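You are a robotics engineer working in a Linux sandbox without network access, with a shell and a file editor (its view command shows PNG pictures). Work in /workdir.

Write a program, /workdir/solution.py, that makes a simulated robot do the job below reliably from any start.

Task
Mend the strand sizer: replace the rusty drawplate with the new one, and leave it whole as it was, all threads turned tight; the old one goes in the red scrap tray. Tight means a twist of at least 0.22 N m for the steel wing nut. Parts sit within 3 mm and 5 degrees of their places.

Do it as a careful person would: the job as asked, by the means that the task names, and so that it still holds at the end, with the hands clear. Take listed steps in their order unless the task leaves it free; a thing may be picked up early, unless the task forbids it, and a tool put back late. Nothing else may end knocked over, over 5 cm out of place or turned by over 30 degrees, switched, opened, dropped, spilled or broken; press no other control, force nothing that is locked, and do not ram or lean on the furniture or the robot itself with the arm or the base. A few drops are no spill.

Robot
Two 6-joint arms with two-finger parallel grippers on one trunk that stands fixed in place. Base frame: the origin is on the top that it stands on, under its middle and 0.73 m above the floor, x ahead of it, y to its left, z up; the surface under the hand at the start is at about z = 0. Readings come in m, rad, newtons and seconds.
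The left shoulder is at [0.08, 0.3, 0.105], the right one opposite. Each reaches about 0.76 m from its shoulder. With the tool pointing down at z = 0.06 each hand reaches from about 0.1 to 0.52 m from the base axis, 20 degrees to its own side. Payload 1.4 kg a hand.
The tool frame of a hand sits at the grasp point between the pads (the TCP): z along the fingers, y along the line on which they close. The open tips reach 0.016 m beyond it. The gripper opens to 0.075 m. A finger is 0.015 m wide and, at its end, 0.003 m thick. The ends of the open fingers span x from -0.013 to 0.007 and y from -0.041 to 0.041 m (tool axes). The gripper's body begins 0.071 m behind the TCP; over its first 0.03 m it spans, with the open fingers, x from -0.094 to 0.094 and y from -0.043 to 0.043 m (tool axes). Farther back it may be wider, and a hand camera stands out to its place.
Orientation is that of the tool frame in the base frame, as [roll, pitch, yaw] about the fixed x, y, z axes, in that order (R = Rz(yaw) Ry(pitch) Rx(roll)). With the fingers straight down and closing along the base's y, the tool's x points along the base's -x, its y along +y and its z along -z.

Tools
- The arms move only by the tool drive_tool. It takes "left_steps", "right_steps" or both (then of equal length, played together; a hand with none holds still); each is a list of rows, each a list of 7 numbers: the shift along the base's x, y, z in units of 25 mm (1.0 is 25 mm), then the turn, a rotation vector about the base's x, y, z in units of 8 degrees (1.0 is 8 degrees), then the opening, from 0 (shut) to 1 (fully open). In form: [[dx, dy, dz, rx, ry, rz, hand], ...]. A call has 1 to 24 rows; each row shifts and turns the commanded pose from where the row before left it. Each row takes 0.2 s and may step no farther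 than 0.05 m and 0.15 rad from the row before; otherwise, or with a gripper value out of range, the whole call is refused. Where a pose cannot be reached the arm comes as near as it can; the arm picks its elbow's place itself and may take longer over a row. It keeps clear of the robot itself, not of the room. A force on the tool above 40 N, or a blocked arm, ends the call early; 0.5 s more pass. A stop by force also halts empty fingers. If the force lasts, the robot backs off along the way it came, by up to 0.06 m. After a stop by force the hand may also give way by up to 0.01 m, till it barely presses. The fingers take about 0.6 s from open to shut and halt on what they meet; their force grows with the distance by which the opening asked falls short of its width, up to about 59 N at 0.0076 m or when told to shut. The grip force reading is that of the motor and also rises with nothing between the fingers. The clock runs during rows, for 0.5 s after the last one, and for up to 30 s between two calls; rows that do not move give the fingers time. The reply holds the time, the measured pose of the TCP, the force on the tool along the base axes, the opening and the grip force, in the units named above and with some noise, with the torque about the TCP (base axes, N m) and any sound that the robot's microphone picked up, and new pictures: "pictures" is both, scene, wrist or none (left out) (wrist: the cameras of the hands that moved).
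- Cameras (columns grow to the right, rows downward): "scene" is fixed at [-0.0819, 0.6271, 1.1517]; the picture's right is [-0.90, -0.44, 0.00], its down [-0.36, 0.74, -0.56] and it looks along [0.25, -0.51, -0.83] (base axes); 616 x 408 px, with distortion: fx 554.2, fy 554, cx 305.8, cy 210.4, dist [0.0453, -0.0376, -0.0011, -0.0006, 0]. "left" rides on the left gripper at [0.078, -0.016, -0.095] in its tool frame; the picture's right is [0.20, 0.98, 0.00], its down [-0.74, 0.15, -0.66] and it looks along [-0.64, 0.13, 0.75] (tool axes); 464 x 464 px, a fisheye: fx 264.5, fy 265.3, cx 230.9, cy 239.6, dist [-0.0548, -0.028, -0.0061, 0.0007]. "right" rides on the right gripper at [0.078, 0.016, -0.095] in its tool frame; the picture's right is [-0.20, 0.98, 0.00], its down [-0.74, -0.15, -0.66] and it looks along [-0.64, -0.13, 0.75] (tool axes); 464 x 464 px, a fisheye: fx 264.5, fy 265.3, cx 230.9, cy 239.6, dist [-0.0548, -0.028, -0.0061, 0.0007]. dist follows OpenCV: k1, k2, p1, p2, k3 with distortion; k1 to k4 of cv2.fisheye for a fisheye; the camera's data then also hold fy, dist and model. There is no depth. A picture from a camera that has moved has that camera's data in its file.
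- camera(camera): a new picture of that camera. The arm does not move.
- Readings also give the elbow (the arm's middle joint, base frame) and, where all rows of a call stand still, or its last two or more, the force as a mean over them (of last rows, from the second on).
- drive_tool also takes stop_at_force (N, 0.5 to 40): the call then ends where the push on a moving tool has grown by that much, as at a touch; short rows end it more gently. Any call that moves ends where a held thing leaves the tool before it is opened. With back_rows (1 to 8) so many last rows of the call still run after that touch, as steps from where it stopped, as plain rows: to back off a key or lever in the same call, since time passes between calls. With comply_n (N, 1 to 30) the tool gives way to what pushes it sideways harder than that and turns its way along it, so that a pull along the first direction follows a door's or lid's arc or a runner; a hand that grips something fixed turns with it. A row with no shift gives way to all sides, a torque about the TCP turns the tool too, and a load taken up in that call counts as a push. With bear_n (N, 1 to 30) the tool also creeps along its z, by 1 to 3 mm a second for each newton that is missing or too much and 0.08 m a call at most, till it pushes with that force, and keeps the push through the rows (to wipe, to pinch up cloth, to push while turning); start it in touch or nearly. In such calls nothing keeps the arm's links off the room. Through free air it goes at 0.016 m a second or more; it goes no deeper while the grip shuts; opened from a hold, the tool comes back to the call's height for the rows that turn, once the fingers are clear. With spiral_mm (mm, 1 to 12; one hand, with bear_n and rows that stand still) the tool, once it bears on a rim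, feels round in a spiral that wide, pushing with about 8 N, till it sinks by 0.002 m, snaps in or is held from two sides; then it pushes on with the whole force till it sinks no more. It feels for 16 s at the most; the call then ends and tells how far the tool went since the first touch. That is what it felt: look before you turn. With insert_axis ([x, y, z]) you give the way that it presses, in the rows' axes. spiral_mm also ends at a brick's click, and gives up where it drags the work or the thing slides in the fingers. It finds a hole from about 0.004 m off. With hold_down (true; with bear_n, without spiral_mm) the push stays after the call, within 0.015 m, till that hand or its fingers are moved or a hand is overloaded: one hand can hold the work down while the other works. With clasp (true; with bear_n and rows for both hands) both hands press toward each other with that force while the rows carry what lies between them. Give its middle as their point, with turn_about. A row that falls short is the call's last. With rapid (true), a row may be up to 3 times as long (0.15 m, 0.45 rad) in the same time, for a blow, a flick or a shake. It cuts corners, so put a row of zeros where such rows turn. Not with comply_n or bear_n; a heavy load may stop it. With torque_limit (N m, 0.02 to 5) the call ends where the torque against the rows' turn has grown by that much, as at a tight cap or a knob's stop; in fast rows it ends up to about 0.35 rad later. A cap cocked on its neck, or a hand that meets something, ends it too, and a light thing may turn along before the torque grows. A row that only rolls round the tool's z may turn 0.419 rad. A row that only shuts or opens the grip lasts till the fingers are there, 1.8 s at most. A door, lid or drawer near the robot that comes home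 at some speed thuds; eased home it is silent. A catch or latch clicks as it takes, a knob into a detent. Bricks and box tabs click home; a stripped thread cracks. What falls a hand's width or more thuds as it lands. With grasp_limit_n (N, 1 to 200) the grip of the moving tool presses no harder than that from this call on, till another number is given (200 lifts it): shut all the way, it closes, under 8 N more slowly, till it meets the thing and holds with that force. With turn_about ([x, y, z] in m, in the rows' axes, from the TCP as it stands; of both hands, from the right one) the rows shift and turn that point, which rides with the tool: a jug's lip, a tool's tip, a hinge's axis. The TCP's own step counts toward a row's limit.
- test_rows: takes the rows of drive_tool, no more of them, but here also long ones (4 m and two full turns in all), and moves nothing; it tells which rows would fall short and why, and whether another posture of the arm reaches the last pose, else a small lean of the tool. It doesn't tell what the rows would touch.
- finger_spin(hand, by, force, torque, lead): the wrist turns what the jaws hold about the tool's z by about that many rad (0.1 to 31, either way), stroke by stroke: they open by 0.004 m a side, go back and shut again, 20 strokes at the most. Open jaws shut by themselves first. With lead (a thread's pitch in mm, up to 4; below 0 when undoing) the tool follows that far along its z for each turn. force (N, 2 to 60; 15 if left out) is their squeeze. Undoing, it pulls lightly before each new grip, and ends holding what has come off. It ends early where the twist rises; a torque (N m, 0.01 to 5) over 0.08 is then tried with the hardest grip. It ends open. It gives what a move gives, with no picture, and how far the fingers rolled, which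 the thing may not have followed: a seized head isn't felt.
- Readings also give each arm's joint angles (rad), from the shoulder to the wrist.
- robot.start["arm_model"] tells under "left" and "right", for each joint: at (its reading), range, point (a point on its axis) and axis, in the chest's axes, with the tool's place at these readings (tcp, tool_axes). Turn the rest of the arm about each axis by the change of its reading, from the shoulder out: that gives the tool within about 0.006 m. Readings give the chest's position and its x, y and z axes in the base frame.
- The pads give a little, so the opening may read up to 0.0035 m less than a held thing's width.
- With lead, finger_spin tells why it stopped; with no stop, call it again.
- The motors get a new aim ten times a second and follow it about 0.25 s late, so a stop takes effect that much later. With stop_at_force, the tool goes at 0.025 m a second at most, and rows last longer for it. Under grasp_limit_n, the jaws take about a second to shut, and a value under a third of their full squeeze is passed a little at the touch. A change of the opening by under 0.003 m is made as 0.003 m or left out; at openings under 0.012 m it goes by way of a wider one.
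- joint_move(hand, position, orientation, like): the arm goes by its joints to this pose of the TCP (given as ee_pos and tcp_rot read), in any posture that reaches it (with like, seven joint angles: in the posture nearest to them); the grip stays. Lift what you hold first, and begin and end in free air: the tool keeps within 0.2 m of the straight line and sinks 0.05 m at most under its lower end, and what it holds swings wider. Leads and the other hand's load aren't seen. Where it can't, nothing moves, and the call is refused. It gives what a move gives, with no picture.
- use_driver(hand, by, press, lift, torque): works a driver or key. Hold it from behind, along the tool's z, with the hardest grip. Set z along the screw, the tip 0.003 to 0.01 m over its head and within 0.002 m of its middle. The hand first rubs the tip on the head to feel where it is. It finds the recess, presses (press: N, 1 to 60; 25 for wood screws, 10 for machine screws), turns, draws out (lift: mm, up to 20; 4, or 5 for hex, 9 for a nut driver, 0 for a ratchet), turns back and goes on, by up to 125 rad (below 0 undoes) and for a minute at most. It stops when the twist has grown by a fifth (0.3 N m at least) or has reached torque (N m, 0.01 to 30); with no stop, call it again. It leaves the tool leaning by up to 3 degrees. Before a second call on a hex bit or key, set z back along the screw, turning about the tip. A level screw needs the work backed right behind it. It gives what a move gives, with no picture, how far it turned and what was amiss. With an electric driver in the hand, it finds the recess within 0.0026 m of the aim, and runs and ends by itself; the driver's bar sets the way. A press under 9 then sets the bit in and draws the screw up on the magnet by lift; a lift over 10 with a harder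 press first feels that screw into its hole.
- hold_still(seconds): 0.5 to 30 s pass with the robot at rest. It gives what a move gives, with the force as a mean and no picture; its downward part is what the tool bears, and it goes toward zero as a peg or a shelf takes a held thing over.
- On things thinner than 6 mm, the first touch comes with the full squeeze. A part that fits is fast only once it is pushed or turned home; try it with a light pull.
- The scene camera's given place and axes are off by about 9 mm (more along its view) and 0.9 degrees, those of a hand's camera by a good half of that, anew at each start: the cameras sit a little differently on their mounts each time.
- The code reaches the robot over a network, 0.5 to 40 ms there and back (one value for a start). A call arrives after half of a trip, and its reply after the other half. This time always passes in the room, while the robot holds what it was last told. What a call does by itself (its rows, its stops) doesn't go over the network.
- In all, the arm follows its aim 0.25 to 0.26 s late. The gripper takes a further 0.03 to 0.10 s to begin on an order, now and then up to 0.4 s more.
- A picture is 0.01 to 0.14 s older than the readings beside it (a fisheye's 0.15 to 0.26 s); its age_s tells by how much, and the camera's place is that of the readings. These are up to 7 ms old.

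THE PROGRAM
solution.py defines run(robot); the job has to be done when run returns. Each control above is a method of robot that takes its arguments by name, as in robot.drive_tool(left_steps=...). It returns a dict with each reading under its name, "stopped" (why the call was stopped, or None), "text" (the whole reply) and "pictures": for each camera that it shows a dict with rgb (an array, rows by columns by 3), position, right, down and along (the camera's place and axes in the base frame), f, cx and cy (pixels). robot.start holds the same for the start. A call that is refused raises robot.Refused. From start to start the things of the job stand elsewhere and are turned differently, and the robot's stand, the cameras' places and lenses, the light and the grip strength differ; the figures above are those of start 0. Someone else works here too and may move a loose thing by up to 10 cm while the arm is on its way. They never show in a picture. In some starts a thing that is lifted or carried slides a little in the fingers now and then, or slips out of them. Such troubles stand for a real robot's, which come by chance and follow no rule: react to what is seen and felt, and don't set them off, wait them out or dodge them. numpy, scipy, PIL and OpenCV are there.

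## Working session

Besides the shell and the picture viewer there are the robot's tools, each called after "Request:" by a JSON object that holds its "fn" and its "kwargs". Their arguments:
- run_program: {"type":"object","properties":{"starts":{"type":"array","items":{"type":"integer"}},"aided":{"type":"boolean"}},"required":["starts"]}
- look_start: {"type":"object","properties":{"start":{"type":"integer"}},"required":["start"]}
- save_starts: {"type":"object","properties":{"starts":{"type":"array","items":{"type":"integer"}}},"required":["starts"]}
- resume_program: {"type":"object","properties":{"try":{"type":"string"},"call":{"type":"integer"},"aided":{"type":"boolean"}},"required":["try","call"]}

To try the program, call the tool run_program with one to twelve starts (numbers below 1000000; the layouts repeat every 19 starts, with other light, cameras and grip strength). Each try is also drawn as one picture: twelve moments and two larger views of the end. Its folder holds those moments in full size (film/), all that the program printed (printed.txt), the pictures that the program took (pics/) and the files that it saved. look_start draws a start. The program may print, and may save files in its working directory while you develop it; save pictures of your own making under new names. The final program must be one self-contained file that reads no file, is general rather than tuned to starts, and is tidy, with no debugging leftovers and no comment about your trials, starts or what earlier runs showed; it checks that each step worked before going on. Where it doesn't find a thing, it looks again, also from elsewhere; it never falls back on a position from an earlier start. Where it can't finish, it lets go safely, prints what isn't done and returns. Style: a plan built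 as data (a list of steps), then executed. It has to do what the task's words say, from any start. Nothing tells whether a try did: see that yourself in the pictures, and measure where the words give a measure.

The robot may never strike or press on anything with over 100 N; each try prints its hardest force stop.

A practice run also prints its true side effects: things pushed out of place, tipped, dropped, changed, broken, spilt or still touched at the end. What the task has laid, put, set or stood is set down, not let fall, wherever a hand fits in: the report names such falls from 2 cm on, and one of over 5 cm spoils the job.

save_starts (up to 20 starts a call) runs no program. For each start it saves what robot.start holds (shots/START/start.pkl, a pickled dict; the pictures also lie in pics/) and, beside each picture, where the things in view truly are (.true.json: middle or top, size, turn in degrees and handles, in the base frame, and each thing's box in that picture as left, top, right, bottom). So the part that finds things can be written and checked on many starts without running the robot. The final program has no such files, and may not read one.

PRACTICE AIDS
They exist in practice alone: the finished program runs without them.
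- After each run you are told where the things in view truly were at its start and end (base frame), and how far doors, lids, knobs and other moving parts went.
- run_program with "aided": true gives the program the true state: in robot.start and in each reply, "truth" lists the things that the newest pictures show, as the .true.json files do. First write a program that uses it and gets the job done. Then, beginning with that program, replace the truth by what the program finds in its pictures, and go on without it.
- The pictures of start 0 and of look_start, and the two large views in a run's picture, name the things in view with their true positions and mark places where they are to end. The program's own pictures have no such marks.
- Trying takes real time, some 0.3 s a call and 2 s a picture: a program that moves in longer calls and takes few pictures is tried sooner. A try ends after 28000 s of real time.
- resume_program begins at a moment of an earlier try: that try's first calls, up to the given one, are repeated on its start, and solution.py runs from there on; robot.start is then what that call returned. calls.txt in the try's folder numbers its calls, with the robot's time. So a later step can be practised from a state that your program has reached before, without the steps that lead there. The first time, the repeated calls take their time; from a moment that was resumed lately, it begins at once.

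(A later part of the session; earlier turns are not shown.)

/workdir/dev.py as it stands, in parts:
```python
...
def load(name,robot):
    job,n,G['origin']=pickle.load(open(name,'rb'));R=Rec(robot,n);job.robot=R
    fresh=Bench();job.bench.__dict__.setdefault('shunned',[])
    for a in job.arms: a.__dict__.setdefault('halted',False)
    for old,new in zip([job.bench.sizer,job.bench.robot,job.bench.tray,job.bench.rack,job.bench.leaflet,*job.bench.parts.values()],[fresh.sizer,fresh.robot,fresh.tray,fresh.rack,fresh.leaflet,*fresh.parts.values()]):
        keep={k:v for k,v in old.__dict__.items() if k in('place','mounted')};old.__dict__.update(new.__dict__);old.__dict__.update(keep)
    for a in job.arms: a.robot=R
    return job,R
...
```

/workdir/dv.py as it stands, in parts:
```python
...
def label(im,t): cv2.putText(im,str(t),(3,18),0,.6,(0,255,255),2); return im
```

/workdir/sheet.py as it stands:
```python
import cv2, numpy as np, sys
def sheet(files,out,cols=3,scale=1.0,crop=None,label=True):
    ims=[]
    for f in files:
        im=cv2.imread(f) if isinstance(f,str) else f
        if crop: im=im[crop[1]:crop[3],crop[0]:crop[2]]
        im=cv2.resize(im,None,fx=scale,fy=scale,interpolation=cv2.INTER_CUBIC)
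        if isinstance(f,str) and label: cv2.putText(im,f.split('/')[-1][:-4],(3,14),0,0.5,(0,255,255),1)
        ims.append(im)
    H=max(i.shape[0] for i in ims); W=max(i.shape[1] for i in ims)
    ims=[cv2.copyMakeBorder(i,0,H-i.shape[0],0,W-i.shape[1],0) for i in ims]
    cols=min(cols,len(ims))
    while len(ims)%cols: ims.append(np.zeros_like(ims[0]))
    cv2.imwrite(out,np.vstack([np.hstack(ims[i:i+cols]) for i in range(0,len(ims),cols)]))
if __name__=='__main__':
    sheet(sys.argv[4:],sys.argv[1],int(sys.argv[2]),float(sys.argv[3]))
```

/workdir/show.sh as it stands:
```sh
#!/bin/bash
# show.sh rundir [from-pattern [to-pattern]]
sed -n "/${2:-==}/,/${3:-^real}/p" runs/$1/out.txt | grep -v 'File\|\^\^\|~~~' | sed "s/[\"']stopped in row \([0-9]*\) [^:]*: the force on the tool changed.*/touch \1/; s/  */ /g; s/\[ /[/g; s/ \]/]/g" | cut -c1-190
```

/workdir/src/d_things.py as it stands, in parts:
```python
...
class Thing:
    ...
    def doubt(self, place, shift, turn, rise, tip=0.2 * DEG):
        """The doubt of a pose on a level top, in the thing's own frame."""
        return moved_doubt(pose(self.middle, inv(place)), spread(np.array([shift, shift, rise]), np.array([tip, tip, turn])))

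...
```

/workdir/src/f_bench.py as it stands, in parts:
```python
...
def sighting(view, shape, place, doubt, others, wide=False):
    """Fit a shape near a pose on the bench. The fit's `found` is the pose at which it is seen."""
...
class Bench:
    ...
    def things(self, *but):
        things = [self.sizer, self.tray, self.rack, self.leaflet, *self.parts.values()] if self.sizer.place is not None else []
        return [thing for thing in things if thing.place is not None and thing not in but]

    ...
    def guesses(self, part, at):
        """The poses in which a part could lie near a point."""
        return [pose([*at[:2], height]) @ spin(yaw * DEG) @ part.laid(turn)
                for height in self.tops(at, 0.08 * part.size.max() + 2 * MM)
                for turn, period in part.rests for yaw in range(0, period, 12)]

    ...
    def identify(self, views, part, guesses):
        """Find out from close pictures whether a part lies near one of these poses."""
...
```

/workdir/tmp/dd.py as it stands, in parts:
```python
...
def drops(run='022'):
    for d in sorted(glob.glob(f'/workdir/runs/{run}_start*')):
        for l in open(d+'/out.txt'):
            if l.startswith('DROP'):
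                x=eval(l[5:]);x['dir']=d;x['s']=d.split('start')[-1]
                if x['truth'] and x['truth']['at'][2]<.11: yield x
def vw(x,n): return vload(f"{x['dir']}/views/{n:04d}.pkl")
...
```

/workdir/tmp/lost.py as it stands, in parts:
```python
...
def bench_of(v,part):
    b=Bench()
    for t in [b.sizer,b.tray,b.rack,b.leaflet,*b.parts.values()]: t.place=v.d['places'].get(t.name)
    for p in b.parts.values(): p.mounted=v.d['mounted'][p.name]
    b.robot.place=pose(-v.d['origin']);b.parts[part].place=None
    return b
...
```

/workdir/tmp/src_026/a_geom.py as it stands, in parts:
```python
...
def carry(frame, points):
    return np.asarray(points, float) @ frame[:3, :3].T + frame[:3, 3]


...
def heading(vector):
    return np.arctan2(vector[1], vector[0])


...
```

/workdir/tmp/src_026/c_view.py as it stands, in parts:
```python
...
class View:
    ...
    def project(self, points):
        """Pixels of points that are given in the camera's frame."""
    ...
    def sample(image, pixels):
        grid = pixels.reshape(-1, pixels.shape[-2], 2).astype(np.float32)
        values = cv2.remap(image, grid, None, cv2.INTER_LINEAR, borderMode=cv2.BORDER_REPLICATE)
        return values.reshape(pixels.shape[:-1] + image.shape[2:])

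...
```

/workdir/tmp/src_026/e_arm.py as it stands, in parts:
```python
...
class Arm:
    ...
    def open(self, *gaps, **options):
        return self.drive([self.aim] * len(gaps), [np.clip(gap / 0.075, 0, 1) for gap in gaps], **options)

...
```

View /workdir/tmp/a.png

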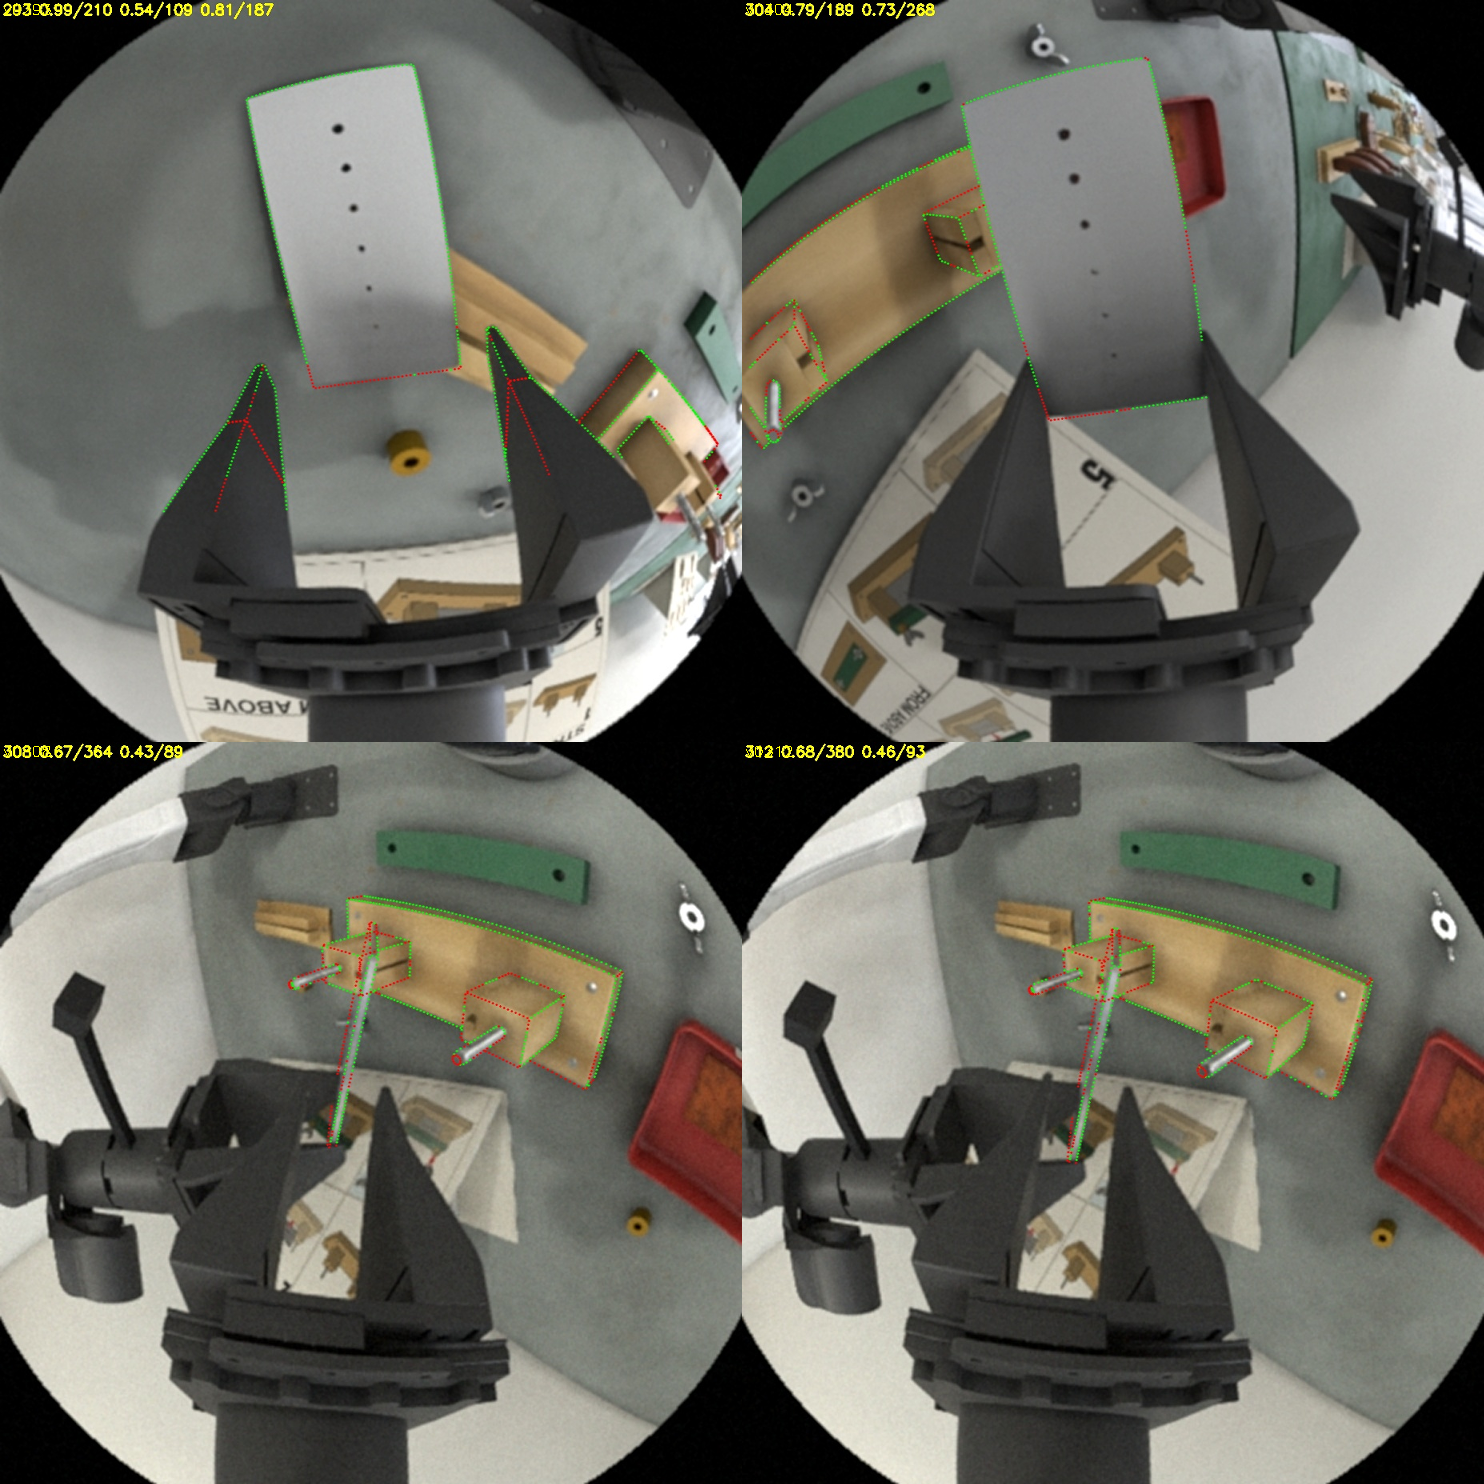

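```bash
cd /workdir && for d in runs/027_start* runs/025_start*; do echo -n "$d: "; ./show.sh ${d#runs/} "== 7" "== 8" | grep -o "choose.*\|('drawplate'[^)]*)" | (head -1; tail -1) | tr '\n' ' '; ./show.sh ${d#runs/} "== 7" "== 8" | grep -o "('drawplate'[^)]*)" | tail -1;  done; python3 - <<'EOF'
import json,glob
f=sorted(glob.glob('/workdir/shots/*/pics/*scene*.true.json'))[0]
print(f, json.dumps(json.load(open(f)))[:2500])
EOF
```

```text
runs/027_start113: choose #262 t=446.6 new plate right [0. 0. 50.] w 3/24 makeshift 0.00 lean 0 roll 88 ('drawplate', 0, -1, 112, -90.0, 1)
runs/027_start120: choose #254 t=482.6 new plate right [0. 0. 50.] w 3/24 makeshift 0.00 lean 0 roll 86 ('drawplate', 0, -1, 118, -90.0, 0)
runs/027_start121: choose #257 t=432.5 new plate right [0. 0. 50.] w 3/24 makeshift 0.00 lean 0 roll -76 ('drawplate', 0, 0, 52, 90.0, 0)
runs/027_start122: choose #254 t=441.7 new plate right [0. 0. 50.] w 3/24 makeshift 0.00 lean 0 roll 88 ('drawplate', 2, 0, 117, -90.0, 1)
runs/027_start126: choose #256 t=470.6 new plate right [0. 0. 50.] w 3/24 makeshift 0.00 lean 0 roll 86 ('drawplate', 0, -1, 52, -90.0, 0)
runs/027_start127: choose #248 t=429.4 new plate right [0. 0. 50.] w 3/24 makeshift 0.00 lean 0 roll -61 ('drawplate', 0, -1, 52, 90.0, 0)
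runs/027_start128: choose #252 t=471.9 new plate right [0. 0. 50.] w 3/24 makeshift 0.00 lean 0 roll 86 ('drawplate', 0, 0, 114, -90.0, 1)
runs/027_start129: choose #248 t=405.1 new plate right [0. 0. 50.] w 3/24 makeshift 0.00 lean 0 roll -77 ('drawplate', 0, -1, 52, 90.0, 0)
runs/027_start130: choose #254 t=457.3 new plate right [0. 0. 50.] w 3/24 makeshift 0.00 lean 0 roll 87 ('drawplate', 1, -1, 113, -90.0, 1)
runs/027_start131: choose #256 t=428.8 new plate right [0. 0. 50.] w 3/24 makeshift 0.00 lean 5 roll 76 ('drawplate', 0, -1, 52, -90.0, 0)
runs/027_start132: choose #249 t=426.5 new plate right [0. 0. 50.] w 3/24 makeshift 0.00 lean 0 roll 88 ('drawplate', 1, -1, 113, -90.0, 1)
runs/027_start133: choose #252 t=457.9 new plate right [0. 0. 50.] w 3/24 makeshift 0.00 lean 0 roll 85 ('drawplate', 0, -1, 116, -90.0, 1)
runs/025_start100: choose #250 t=471.4 new plate right [0. 0. 50.] w 3/24 makeshift 0.00 lean 5 roll 75 ('drawplate', -2, -1, 114, -90.0, 0)
runs/025_start101: choose #253 t=492.7 new plate right [0. 0. 50.] w 3/24 makeshift 0.00 lean 0 roll 87 ('drawplate', 0, 0, 114, -90.0, 1)
runs/025_start102: choose #268 t=487.6 new plate right [0. 0. 50.] w 3/24 makeshift 0.00 lean 0 roll -77 ('drawplate', 0, -1, 116, -90.0, 1)
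runs/025_start103: choose #253 t=460.7 new plate right [0. 0. 50.] w 3/24 makeshift 0.00 lean 0 roll 88 ('drawplate', 0, -1, 52, -90.0, 0)
runs/025_start104: runs/025_start105: choose #255 t=480.6 new plate right [0. 0. 50.] w 3/24 makeshift 0.00 lean 0 roll 87 ('drawplate', 0, 1, 52, -90.0, 0)
runs/025_start106: choose #247 t=501.6 new plate right [0. 0. 50.] w 3/24 makeshift 0.00 lean 0 roll -49 ('drawplate', 0, 0, 114, -90.0, 1)
runs/025_start107: choose #269 t=501.8 new plate right [0. 0. 50.] w 3/24 makeshift 0.00 lean 0 roll 86 ('drawplate', 0, 1, 113, -90.0, 1)
runs/025_start108: choose #253 t=433.3 new plate right [0. 0. 50.] w 3/24 makeshift 0.00 lean 0 roll -62 ('drawplate', 0, -1, 113, -90.0, 1)
runs/025_start109: choose #250 t=479.3 new plate right [0. 0. 50.] w 3/24 makeshift 0.00 lean 0 roll 86 ('drawplate', 0, -1, 52, -90.0, 0)
runs/025_start110: choose #264 t=450.6 new plate right [0. 0. 50.] w 3/24 makeshift 0.00 lean 0 roll -77 ('drawplate', 0, -1, 52, -90.0, 0)
runs/025_start111: choose #256 t=455.1 new plate right [0. 0. 50.] w 3/24 makeshift 0.00 lean 0 roll 87 ('drawplate', 1, 0, 114, -90.0, 1)
/workdir/shots/0/pics/000_scene.true.json {"time_s": 0.0, "things": [{"name": "new drawplate", "centre": [0.23, -0.29, 0.034], "size": [0.11, 0.003, 0.055], "yaw": -90.0, "tilt": 0, "foot_top_z": [0.006, 0.061], "box": [334, 115, 353, 157]}, {"name": "green clamp bar", "centre": [0.23, -0.04, 0.088], "size": [0.184, 0.034, 0.016], "yaw": -90.0, "tilt": 0, "foot_top_z": [0.08, 0.096], "box": [276, 164, 325, 229]}, {"name": "brass collar", "centre": [0.23, 0.034, 0.103], "size": [0.021, 0.022, 0.014], "yaw": -90.0, "tilt": 0, "foot_top_z": [0.096, 0.11], "box": [282, 212, 292, 221]}, {"name": "brass collar", "centre": [0.23, -0.114, 0.103], "size": [0.021, 0.022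, 0.014], "yaw": -90.0, "tilt": 0, "foot_top_z": [0.096, 0.11], "box": [311, 165, 321, 174]}, {"name": "steel wing nut", "centre": [0.23, 0.034, 0.122], "size": [0.049, 0.019, 0.023], "yaw": -90.0, "tilt": 0, "foot_top_z": [0.11, 0.133], "box": [281, 201, 293, 219]}, {"name": "steel wing nut", "centre": [0.23, -0.114, 0.122], "size": [0.049, 0.019, 0.023], "yaw": -90.0, "tilt": 0, "foot_top_z": [0.11, 0.133], "box": [311, 153, 321, 170]}, {"name": "sizer scrap", "top": [0.25, 0.22, 0.004], "size": [0.164, 0.114], "yaw": -90.0}, {"name": "red scrap tray", "centre": [0.25, 0.22, 0.015], "size": [0.17, 0.12, 0.03], "yaw": -90.0, "tilt": 0, "foot_top_z": [0.0, 0.03], "box": [198, 260, 281, 342]}, {"name": "leaflet", "centre": [0.525, -0.066, 0.133], "size": [0.42, 0.193, 0.265], "yaw": -109.0, "tilt": 0, "foot_top_z": [0.0, 0.265], "box": [89, 32, 288, 215]}, {"name": "narrow key stave", "centre": [0.335, 0.72, 0.073], "size": [0.038, 0.044, 0.131], "yaw": 180.0, "tilt": 0, "foot_top_z": [0.007, 0.138]}]}
```

```bash
cd /workdir && python3 - <<'EOF'
import json,glob
for d in sorted(glob.glob('shots/*'),key=lambda s:int(s.split('/')[-1])):
    out={}
    for f in glob.glob(d+'/pics/*.true.json'):
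        for t in json.load(open(f))['things']:
            if 'plate' in t['name'] or 'bar' in t['name']: out[t['name']]=(t['yaw'],t['tilt'])
    print(d,out)
EOF
ls runs/027_start126/pics | head -30; for d in runs/027_start*; do echo -n "$d bar: "; ./show.sh ${d#runs/} "== 8" "== 13" | grep -o "('clamp bar'[^)]*)" | tail -1;  done
```

```text
shots/0 {'new drawplate': (-90.0, 0), 'green clamp bar': (-90.0, 0)}
shots/1 {'new drawplate': (-90.0, 0), 'green clamp bar': (-90.0, 0), 'rusty drawplate': (-90.0, 0)}
shots/2 {'new drawplate': (-90.0, 0), 'green clamp bar': (-90.0, 0), 'rusty drawplate': (-90.0, 0)}
shots/3 {'new drawplate': (-90.0, 0), 'green clamp bar': (-90.0, 0), 'rusty drawplate': (-90.0, 0)}
shots/4 {'new drawplate': (-90.0, 0), 'green clamp bar': (-90.0, 0), 'rusty drawplate': (-90.0, 0)}
shots/5 {'new drawplate': (-90.0, 0), 'green clamp bar': (-90.0, 0), 'rusty drawplate': (-90.0, 0)}
shots/6 {'new drawplate': (-90.0, 0), 'green clamp bar': (-90.0, 0), 'rusty drawplate': (-90.0, 0)}
shots/7 {'new drawplate': (-90.0, 0), 'green clamp bar': (-90.0, 0), 'rusty drawplate': (-90.0, 0)}
shots/8 {'new drawplate': (-90.0, 0), 'green clamp bar': (-90.0, 0), 'rusty drawplate': (-90.0, 0)}
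shots/9 {'new drawplate': (-90.0, 0), 'green clamp bar': (-90.0, 0)}
shots/10 {'new drawplate': (-90.0, 0), 'green clamp bar': (-90.0, 0), 'rusty drawplate': (-90.0, 0)}
shots/11 {'new drawplate': (-90.0, 0), 'green clamp bar': (-90.0, 0)}
shots/12 {'new drawplate': (-90.0, 0), 'green clamp bar': (-90.0, 0), 'rusty drawplate': (-90.0, 0)}
shots/13 {'new drawplate': (-90.0, 0), 'green clamp bar': (-90.0, 0), 'rusty drawplate': (-90.0, 0)}
shots/14 {'new drawplate': (-90.0, 0), 'green clamp bar': (-90.0, 0), 'rusty drawplate': (-90.0, 0)}
shots/15 {'new drawplate': (-90.0, 0), 'green clamp bar': (-90.0, 0), 'rusty drawplate': (-90.0, 0)}
shots/16 {'new drawplate': (-90.0, 0), 'green clamp bar': (-90.0, 0), 'rusty drawplate': (-90.0, 0)}
shots/17 {'new drawplate': (-90.0, 0), 'green clamp bar': (-90.0, 0)}
shots/18 {'new drawplate': (-90.0, 0), 'green clamp bar': (-90.0, 0), 'rusty drawplate': (-90.0, 0)}
000_left.json
000_left.png
000_right.json
000_right.png
000_scene.json
000_scene.png
006_scene.json
006_scene.png
010_left.json
010_left.png
012_left.json
012_left.png
015_left.json
015_left.png
021_right.json
021_right.png
023_right.json
023_right.png
026_right.json
026_right.png
031_right.json
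031_right.png
034_right.json
034_right.png
099_right.json
099_right.png
104_right.json
104_right.png
112_right.json
112_right.png
runs/027_start113 bar: ('clamp bar', 0, 0, 140, -90.0, 0)
runs/027_start120 bar: ('clamp bar', 1, -1, 88, -90.0, 0)
runs/027_start121 bar: ('clamp bar', -1, 1, 88, -90.0, 0)
runs/027_start122 bar: ('clamp bar', 1, 0, 88, -90.0, 0)
runs/027_start126 bar: ('clamp bar', 0, 0, 139, -90.0, 0)
runs/027_start127 bar: ('clamp bar', 0, 0, 140, -90.0, 0)
runs/027_start128 bar: ('clamp bar', 0, 1, 140, -90.0, 0)
runs/027_start129 bar: ('clamp bar', 0, 0, 140, -90.0, 0)
runs/027_start130 bar: ('clamp bar', 0, -1, 88, -90.0, 0)
runs/027_start131 bar: ('clamp bar', 0, 1, 88, -90.0, 0)
runs/027_start132 bar: ('clamp bar', 0, 0, 88, -89.0, 0)
runs/027_start133 bar: ('clamp bar', 0, -1, 88, -90.0, 0)
```

```bash
cd /workdir && python3 - <<'EOF'
import glob,cv2,numpy as np
fs=sorted(glob.glob('runs/027_start126/pics/*_right.png'))[:6]+sorted(glob.glob('runs/027_start126/pics/*_left.png'))[:4]
print(fs)
EOF
python3 sheet.py tmp/a.png 3 1.1 runs/027_start126/pics/000_right.png runs/027_start126/pics/021_right.png runs/027_start126/pics/023_right.png runs/027_start126/pics/026_right.png runs/027_start126/pics/012_left.png runs/027_start126/pics/015_left.png; ./show.sh 027_start126 "== 6" "== 8" | grep look
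```

```text
['runs/027_start126/pics/000_right.png', 'runs/027_start126/pics/021_right.png', 'runs/027_start126/pics/023_right.png', 'runs/027_start126/pics/026_right.png', 'runs/027_start126/pics/031_right.png', 'runs/027_start126/pics/034_right.png', 'runs/027_start126/pics/000_left.png', 'runs/027_start126/pics/010_left.png', 'runs/027_start126/pics/012_left.png', 'runs/027_start126/pics/015_left.png']
 look 233 left tool [-0.4 0.81 102.78] located True jump [0.75 0.95 -2.79 0.4 0.1 0.12]
 look 236 left tool [0.22 -0.13 77.6] located True jump [-0.22 -0.38 0.53 -0. 0.03 -0.06]
 look 240 left tool [-0.11 0.12 72.8] located True jump [0.26 0.78 -0.83 0.14 0.09 0.]
 look 242 left tool [0.4 -0.18 137.53] located True jump [-0.45 -0.63 -0.64 -0.06 0.06 0.04]
 look 244 left tool [-43.97 -1.88 139.18] located True jump [1.64 1.15 -0.39 0.2 -0.02 0.04]
 look 248 left tool [-5.86 254.18 92.38] located False jump [0. 0. 0. 0. 0. 0.]
 look 256 left tool [13.41 262.37 81.36] located False jump [0. -0. -0.01 -0. 0. -0.]
 look 262 right tool [2.43 -249.94 83.86] located False jump [0. 0. 0. 0. 0. 0.]
 look 265 right tool [-1.48 -251.08 59.27] located False jump [0. 0. 0. 0. 0. 0.]
 look 268 right tool [-0.57 -251.1 56.93] located False jump [0. 0. 0. 0. 0. 0.]
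 look 270 right tool [-0.24 -251.72 81.57] located False jump [0. 0. 0. 0. 0. 0.]
 look 274 right tool [-43.64 -0.85 139.96] located True jump [0.06 0.19 0.84 0.06 -0.11 0.1]
 look 276 right tool [1.71 -0.86 137.94] located True jump [-1.49 0.71 -1.22 -0.09 0.17 -0.18]
 look 278 right tool [2.04 -1.35 137.18] located True jump [2.05 -0.44 0.06 -0.02 -0.29 -0.04]
 look 286 right tool [-0.11 -0.63 138.9] located True jump [-0.45 0.9 -0.52 0.15 0.09 0.12]
 look 288 right tool [-0.83 -1.61 138.12] located True jump [0.17 -0.74 -0.18 -0.15 0.01 -0.06]
 look 298 right tool [-0.72 -2.1 103.95] located True jump [0.85 -0.16 -1.72 -0.01 -0.02 0.06]
```

View /workdir/tmp/a.png

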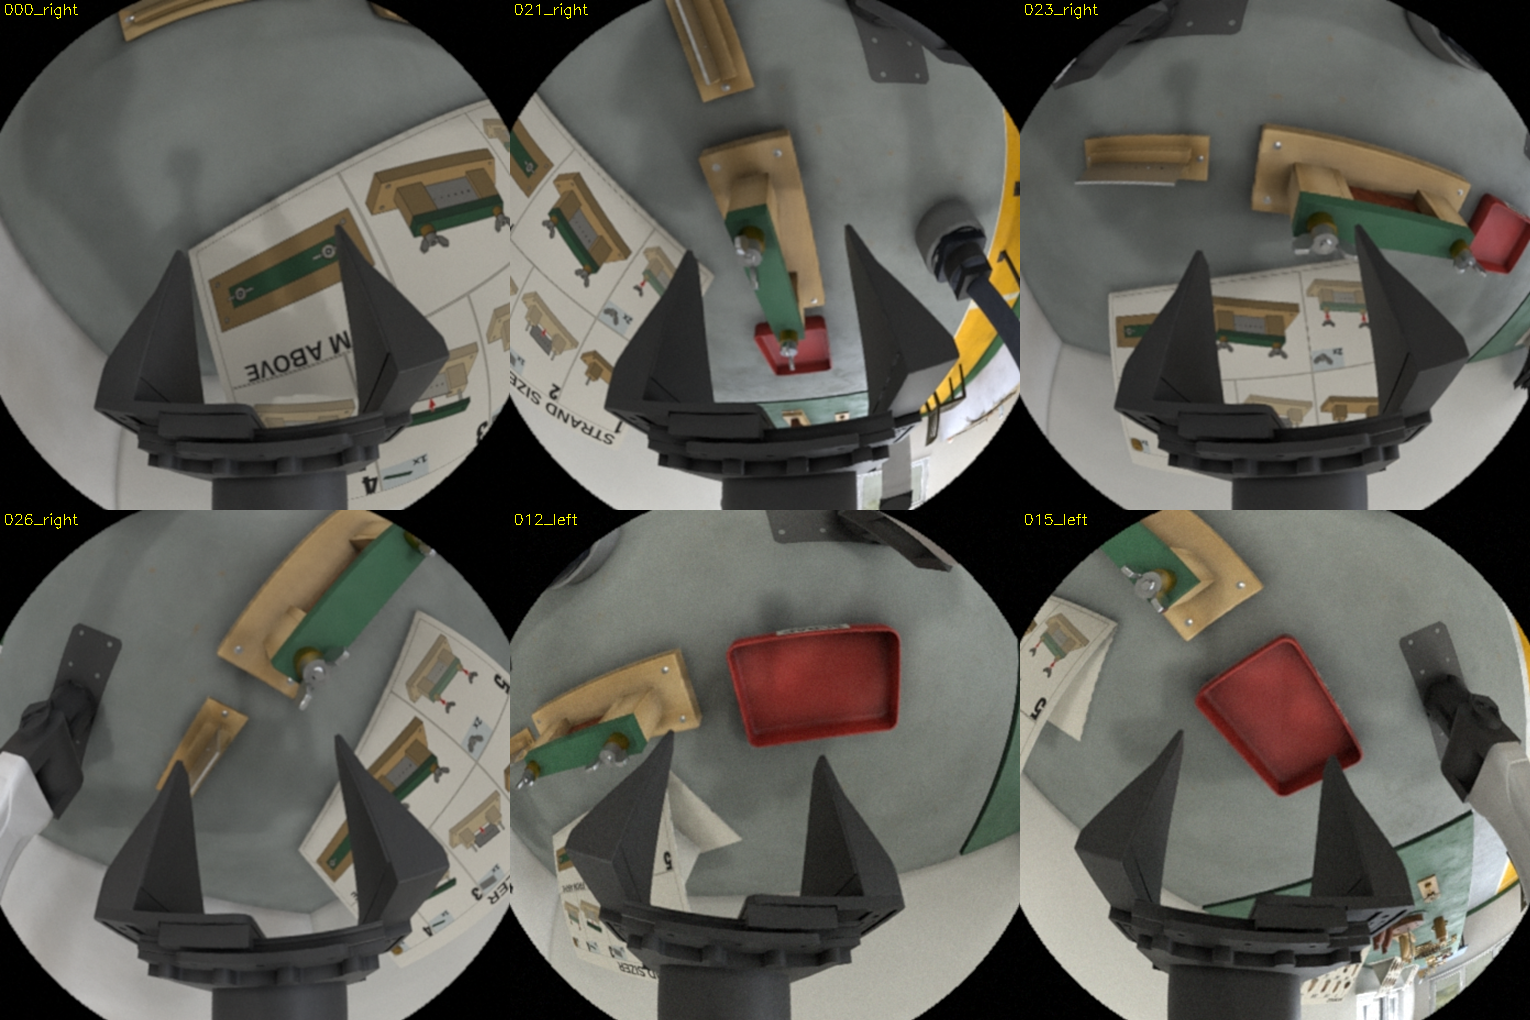

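```bash
cd /workdir && cat tmp/ident.py | head -40; grep -H "DROP" runs/022_start*/out.txt | grep -i "new" | head; cat tmp/z.py; cat src/c_view.py | sed -n 1,90p
```

```text
from dd import *
import f_bench
from f_bench import *
from lost import bench_of
def desc(P): return f'tilt {np.degrees(np.arccos(P[2,2])):3.0f} yaw {np.degrees(heading(P[:3,0])):4.0f}'
if __name__=='__main__':
    ims=[];f_bench.DEBUG=len(sys.argv)>2
    for x in drops():
        if not x['part'].endswith(sys.argv[1]) or len(x['views'])<4 or (len(sys.argv)>2 and x['s']!=sys.argv[2]): continue
        c=np.array(x['truth']['at']);vs=[vw(x,n) for n in x['views'][3:6]];b=bench_of(vs[0],x['part']);part=b.parts[x['part']];b.racked=False
        b.bare[:]=np.linalg.norm(GRID+[.05,0,0],axis=2)<.3
        row=[];at=None
        for v in [vw(x,n) for n in x['views'][:3]]+vs:
            o=b.oddities(v,part);d=[np.linalg.norm((p-c)[:2])<.35*part.size.max()+.012 for m,p in o]
            false=max([m for (m,p),g in zip(o,d) if not g],default=0)*1e6
            row.append(f"{o[d.index(True)][0]*1e6:.0f}/{false:.0f}" if True in d else f"-/{false:.0f}")
            if True in d and (at is None or v is vs[0]): at=o[d.index(True)][1]
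        print(x['s'],x['part'][:5],f"t{x['truth']['tilt']}",*row,end=' | ')
        if at is None: print('no candidate');continue
        t0=time.time();ok=b.identify(vs,part,b.guesses(part,at))
        if not ok: print('NOT FOUND',(at-c)*1000);continue
        m,fit=b.last;P=part.place;mid=carry(P,part.middle)
        print(f"cand {((at-c)[:2]*1000).round()} {desc(P)} err {((mid-c)*1000).round(1)} merit {m:.2f} match {fit.match:.2f} {time.time()-t0:.0f}s")
        v=fit.outline.view;z=3 if part.round else 1;im=canvas(v,z);drawfit(im,fit,z,1);ims.append(label(crop(im,v.project(carry(inv(v.pose),c)),150//z,z),x['s']))
    sheet(ims,'tmp/a.png',6)
runs/022_start57/out.txt:DROP {'part': 'new plate', 'scene': 300, 'views': [303, 305, 307, 310, 314], 'truth': {'name': 'new drawplate', 'centre': [0.197, -0.308, 0.017], 'size': [0.11, 0.003, 0.055], 'yaw': 85.0, 'tilt': 70, 'foot_top_z': [0.004, 0.029], 'at': [-0.033, -0.268, 0.017]}}
runs/022_start59/out.txt:DROP {'part': 'new plate', 'scene': 331, 'views': [334, 336, 338, 341, 343, 345], 'truth': {'name': 'new drawplate', 'centre': [0.21, -0.086, 0.004], 'size': [0.11, 0.003, 0.055], 'yaw': -60.0, 'tilt': 90, 'foot_top_z': [0.0, 0.009], 'at': [-0.07, -0.146, 0.004]}}
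runs/022_start60/out.txt:DROP {'part': 'new plate', 'scene': 305, 'views': [308, 310, 312, 315, 317, 319], 'truth': {'name': 'new drawplate', 'centre': [0.149, -0.046, 0.028], 'size': [0.11, 0.003, 0.055], 'yaw': 177.0, 'tilt': 96, 'foot_top_z': [0.024, 0.033], 'at': [-0.081, -0.006, 0.028]}}
runs/022_start61/out.txt:DROP {'part': 'new plate', 'scene': 306, 'views': [309, 311, 313, 316, 318, 320], 'truth': {'name': 'new drawplate', 'centre': [0.28, -0.24, 0.034], 'size': [0.11, 0.003, 0.055], 'yaw': -90.0, 'tilt': 0, 'foot_top_z': [0.006, 0.061], 'at': [0.0, -0.25, 0.034]}}
runs/022_start68/out.txt:DROP {'part': 'new plate', 'scene': 323, 'views': [326, 328, 330, 333, 337], 'truth': {'name': 'new drawplate', 'centre': [0.183, -0.319, 0.019], 'size': [0.11, 0.003, 0.055], 'yaw': -146.0, 'tilt': 105, 'foot_top_z': [0.0, 0.038], 'at': [0.003, -0.179, 0.019]}}
runs/022_start70/out.txt:DROP {'part': 'new plate', 'scene': 307, 'views': [310, 312, 314, 317, 319, 322], 'truth': {'name': 'new drawplate', 'centre': [0.23, -0.297, 0.025], 'size': [0.11, 0.003, 0.055], 'yaw': -91.0, 'tilt': 90, 'foot_top_z': [0.022, 0.027], 'at': [0.0, -0.157, 0.025]}}
runs/022_start74/out.txt:DROP {'part': 'new plate', 'scene': 340, 'views': [343, 345, 347, 350, 352, 354], 'truth': {'name': 'new drawplate', 'centre': [0.342, -0.143, 0.005], 'size': [0.11, 0.003, 0.055], 'yaw': -122.0, 'tilt': 90, 'foot_top_z': [0.0, 0.01], 'at': [0.062, -0.153, 0.005]}}
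import sys; sys.path.insert(0,'/workdir')
from dv import *
from f_bench import *
def vload(p):
    d=pickle.load(open(p,'rb'));v=View(d['shot']);v.pose,v.doubt=d['pose'],d['doubt'];v.blinds=[(fingers(d['gap']),d['hand']),(PALM,d['hand'])];v.d=d;return v
def crop(im,c,r,s): 
    c=np.round(np.array(c)*s).astype(int)+r*s;return np.ascontiguousarray(cv2.copyMakeBorder(im,*[r*s]*4,0)[c[1]-r*s:c[1]+r*s,c[0]-r*s:c[0]+r*s])
if __name__=='__main__':
    ims=[]
    for n in (20,23,25,83,86,93):
        v=vload(f'runs/017_start3/views/{n:04d}.pkl');d=v.d
        P=d['hand']@d['held'] if d['load'] else inv(v.pose)@d['places']['right wing nut']
        ims.append(crop(canvas(v,5),v.project(carry(P,[0,0,.012])),58,5))
    sheet(ims,'tmp/a.png',3)
from b_solids import *  # dev


# ---------------------------------------------------------------- pictures

CELL, SPAN = 2.5 * MM, 0.55
GRID = np.stack(np.meshgrid(*[np.arange(-SPAN, SPAN, CELL)] * 2, [0.0]), axis=-1)[:, :, 0]


class View:
    """One picture with its lens. `pose` and `doubt` tell where the camera was, `blinds` what is in its way."""

    def __init__(self, shot):
        self.fisheye = shot.get("model") == "fisheye"
        self.focal = np.array([shot["f"], shot.get("fy", shot["f"])])
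        self.centre = np.array([shot["cx"], shot["cy"]])
        self.dist = np.array(shot.get("dist", np.zeros(5)), float)
        axes = np.column_stack([shot["right"], shot["down"], shot["along"]])
        self.read = pose(shot["position"], Rotation.from_matrix(axes).as_matrix())
        self.pose, self.doubt, self.blinds = self.read, spread(10 * MM, DEG), []
        self.rgb = np.asarray(shot["rgb"], np.float32)
        self.size = np.array(self.rgb.shape[1::-1])
        lit = (cv2.blur(self.rgb.max(2), (5, 5)) > 14).astype(np.uint8)
        rim = cv2.convexHull(cv2.findNonZero(lit))
        self.field = cv2.erode(cv2.fillConvexPoly(np.zeros_like(lit), rim, 1), np.ones((11, 11), np.uint8),
                               borderValue=0)
        self.rgb *= 110 / np.median(self.rgb[self.field > 0])
        logs = np.log(cv2.GaussianBlur(self.rgb, (0, 0), 0.8) + 8)
        self.tint = np.dstack([logs[..., 0] - logs[..., 1], logs[..., 2] - logs[..., 1]])
        self.tint -= np.median(self.tint[self.field > 0], axis=0).clip(-0.45, 0.45)
        self.smooth = cv2.GaussianBlur(self.rgb, (0, 0), 0.6)

    def project(self, points):
        """Pixels of points that are given in the camera's frame."""
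        k, flat, depth = self.dist, points[..., :2], points[..., 2:]
        if self.fisheye:
            radius = np.linalg.norm(flat, axis=-1, keepdims=True) + 1e-12
            angle = np.minimum(np.arctan2(radius, depth), 1.3)
            flat = flat / radius * angle * np.polyval([*k[3::-1], 1], angle ** 2)
        else:
            flat = flat / np.maximum(depth, 1e-3)
            square = np.minimum((flat ** 2).sum(-1, keepdims=True), 1)
            flat = (flat * (np.polyval([k[4], k[1], k[0], 1], square) + 2 * (flat @ k[[3, 2]])[..., None])
                    + square * k[[3, 2]])
        return flat * self.focal + self.centre

    def rays(self, pixels):
        undo = cv2.fisheye.undistortPoints if self.fisheye else cv2.undistortPoints
        flat = undo(((pixels - self.centre) / self.focal).reshape(-1, 1, 2), np.eye(3), self.dist)
        return unit(np.column_stack([flat.reshape(-1, 2), np.ones(len(flat))]))

    @staticmethod
    def sample(image, pixels):
        grid = pixels.reshape(-1, pixels.shape[-2], 2).astype(np.float32)
        values = cv2.remap(image, grid, None, cv2.INTER_LINEAR, borderMode=cv2.BORDER_REPLICATE)
        return values.reshape(pixels.shape[:-1] + image.shape[2:])

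    def shows(self, pixels):
        return (self.sample(self.field, pixels) > 0) & (abs(pixels / self.size - 0.5) < 0.495).all(-1)

    def coloured(self, colour):
        """Which pixels have one of the bright colours."""
        tint = np.array(TINT[colour])
        share = self.tint @ tint / (tint @ tint)
        aside = abs(self.tint @ (tint[::-1] * [1, -1])) / (tint @ tint)
        return ((share > 0.5) & (aside < 0.3 * share + 0.05)).astype(np.uint8)

    def among(self, things):
        """The shapes that may be in the way, with their poses in the camera's frame."""
        return self.blinds + [(thing.shape, inv(self.pose) @ thing.place) for thing in things]

    def overhead(self, image, height=0.0):
        """An image of this view, laid on a level plane and seen from above, on the cells of GRID."""
        seen = carry(inv(self.pose), GRID + EZ * height)
        pixels = self.project(seen)
        return self.sample(image, pixels) * (self.shows(pixels) & (seen[..., 2] > 0.5 * np.linalg.norm(seen, axis=-1)))


def cast(things, rays):
    """Depth and colour of what rays from the camera meet; things are (shape, pose in the camera's frame)."""
    depth, colour = np.full(len(rays), np.inf), np.zeros(len(rays), int)
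    for shape, place in things:
        reach, piece = shape.cast(inv(place)[:3, 3], rays @ place[:3, :3])
        colour = np.where(reach < depth, shape.colour[piece], colour)
        depth = np.minimum(depth, reach)
    return depth, colour


class Outline:
    """Points on the edges of a shape that the camera should see, and the colours on their two sides."""
```

```bash
cd /workdir && export OMP_NUM_THREADS=1 OPENBLAS_NUM_THREADS=1 && cat > tmp/holes.py <<'EOF'
from dd import *
import f_bench
from f_bench import *
from lost import bench_of
res=[]
for x in drops():
    if x['part']!='new plate' or x['truth']['tilt']<30: continue
    c=np.array(x['truth']['at']);vs=[vw(x,n) for n in x['views'][3:6]];b=bench_of(vs[0],x['part']);part=b.parts[x['part']];b.racked=False
    ok=b.identify(vs,part,b.guesses(part,c))
    print(x['s'],ok,x['truth'])
    if ok:
        for v in vs:
            f=sighting(v,part.looks,part.place,part.doubt(part.place,1.5*MM,2*DEG,MM,DEG),b.things(part))
            res.append((x['s'],x['truth'],v,f.found,part.place))
pickle.dump(res,open('tmp/holes.pkl','wb'))
EOF
timeout 500 python3 tmp/holes.py; cat > tmp/holes2.py <<'EOF'
from z import *
res=pickle.load(open('tmp/holes.pkl','rb'));ims=[]
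for s,t,v,P,P0 in res:
    up=np.sign(P[2,0])
    y,z=np.meshgrid(np.arange(-60,60,.25),np.arange(-5,60,.25))
    pts=np.stack([np.full_like(y,1.5*up),y,z],-1)*MM
    im=v.sample(v.rgb,v.project(carry(inv(v.pose)@P,pts))).clip(0,255).astype(np.uint8)[...,::-1].copy()
    ims.append(label(im,f"{s} yaw{t['yaw']} my {np.degrees(heading(P[:3,1])):.0f} up{up:.0f}"))
sheet(ims,'tmp/a.png',3)
EOF
python3 tmp/holes2.py
```

```text
57 True {'name': 'new drawplate', 'centre': [0.197, -0.308, 0.017], 'size': [0.11, 0.003, 0.055], 'yaw': 85.0, 'tilt': 70, 'foot_top_z': [0.004, 0.029], 'at': [-0.033, -0.268, 0.017]}
59 True {'name': 'new drawplate', 'centre': [0.21, -0.086, 0.004], 'size': [0.11, 0.003, 0.055], 'yaw': -60.0, 'tilt': 90, 'foot_top_z': [0.0, 0.009], 'at': [-0.07, -0.146, 0.004]}
60 True {'name': 'new drawplate', 'centre': [0.149, -0.046, 0.028], 'size': [0.11, 0.003, 0.055], 'yaw': 177.0, 'tilt': 96, 'foot_top_z': [0.024, 0.033], 'at': [-0.081, -0.006, 0.028]}
68 True {'name': 'new drawplate', 'centre': [0.183, -0.319, 0.019], 'size': [0.11, 0.003, 0.055], 'yaw': -146.0, 'tilt': 105, 'foot_top_z': [0.0, 0.038], 'at': [0.003, -0.179, 0.019]}
70 True {'name': 'new drawplate', 'centre': [0.23, -0.297, 0.025], 'size': [0.11, 0.003, 0.055], 'yaw': -91.0, 'tilt': 90, 'foot_top_z': [0.022, 0.027], 'at': [0.0, -0.157, 0.025]}
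74 True {'name': 'new drawplate', 'centre': [0.342, -0.143, 0.005], 'size': [0.11, 0.003, 0.055], 'yaw': -122.0, 'tilt': 90, 'foot_top_z': [0.0, 0.01], 'at': [0.062, -0.153, 0.005]}
```

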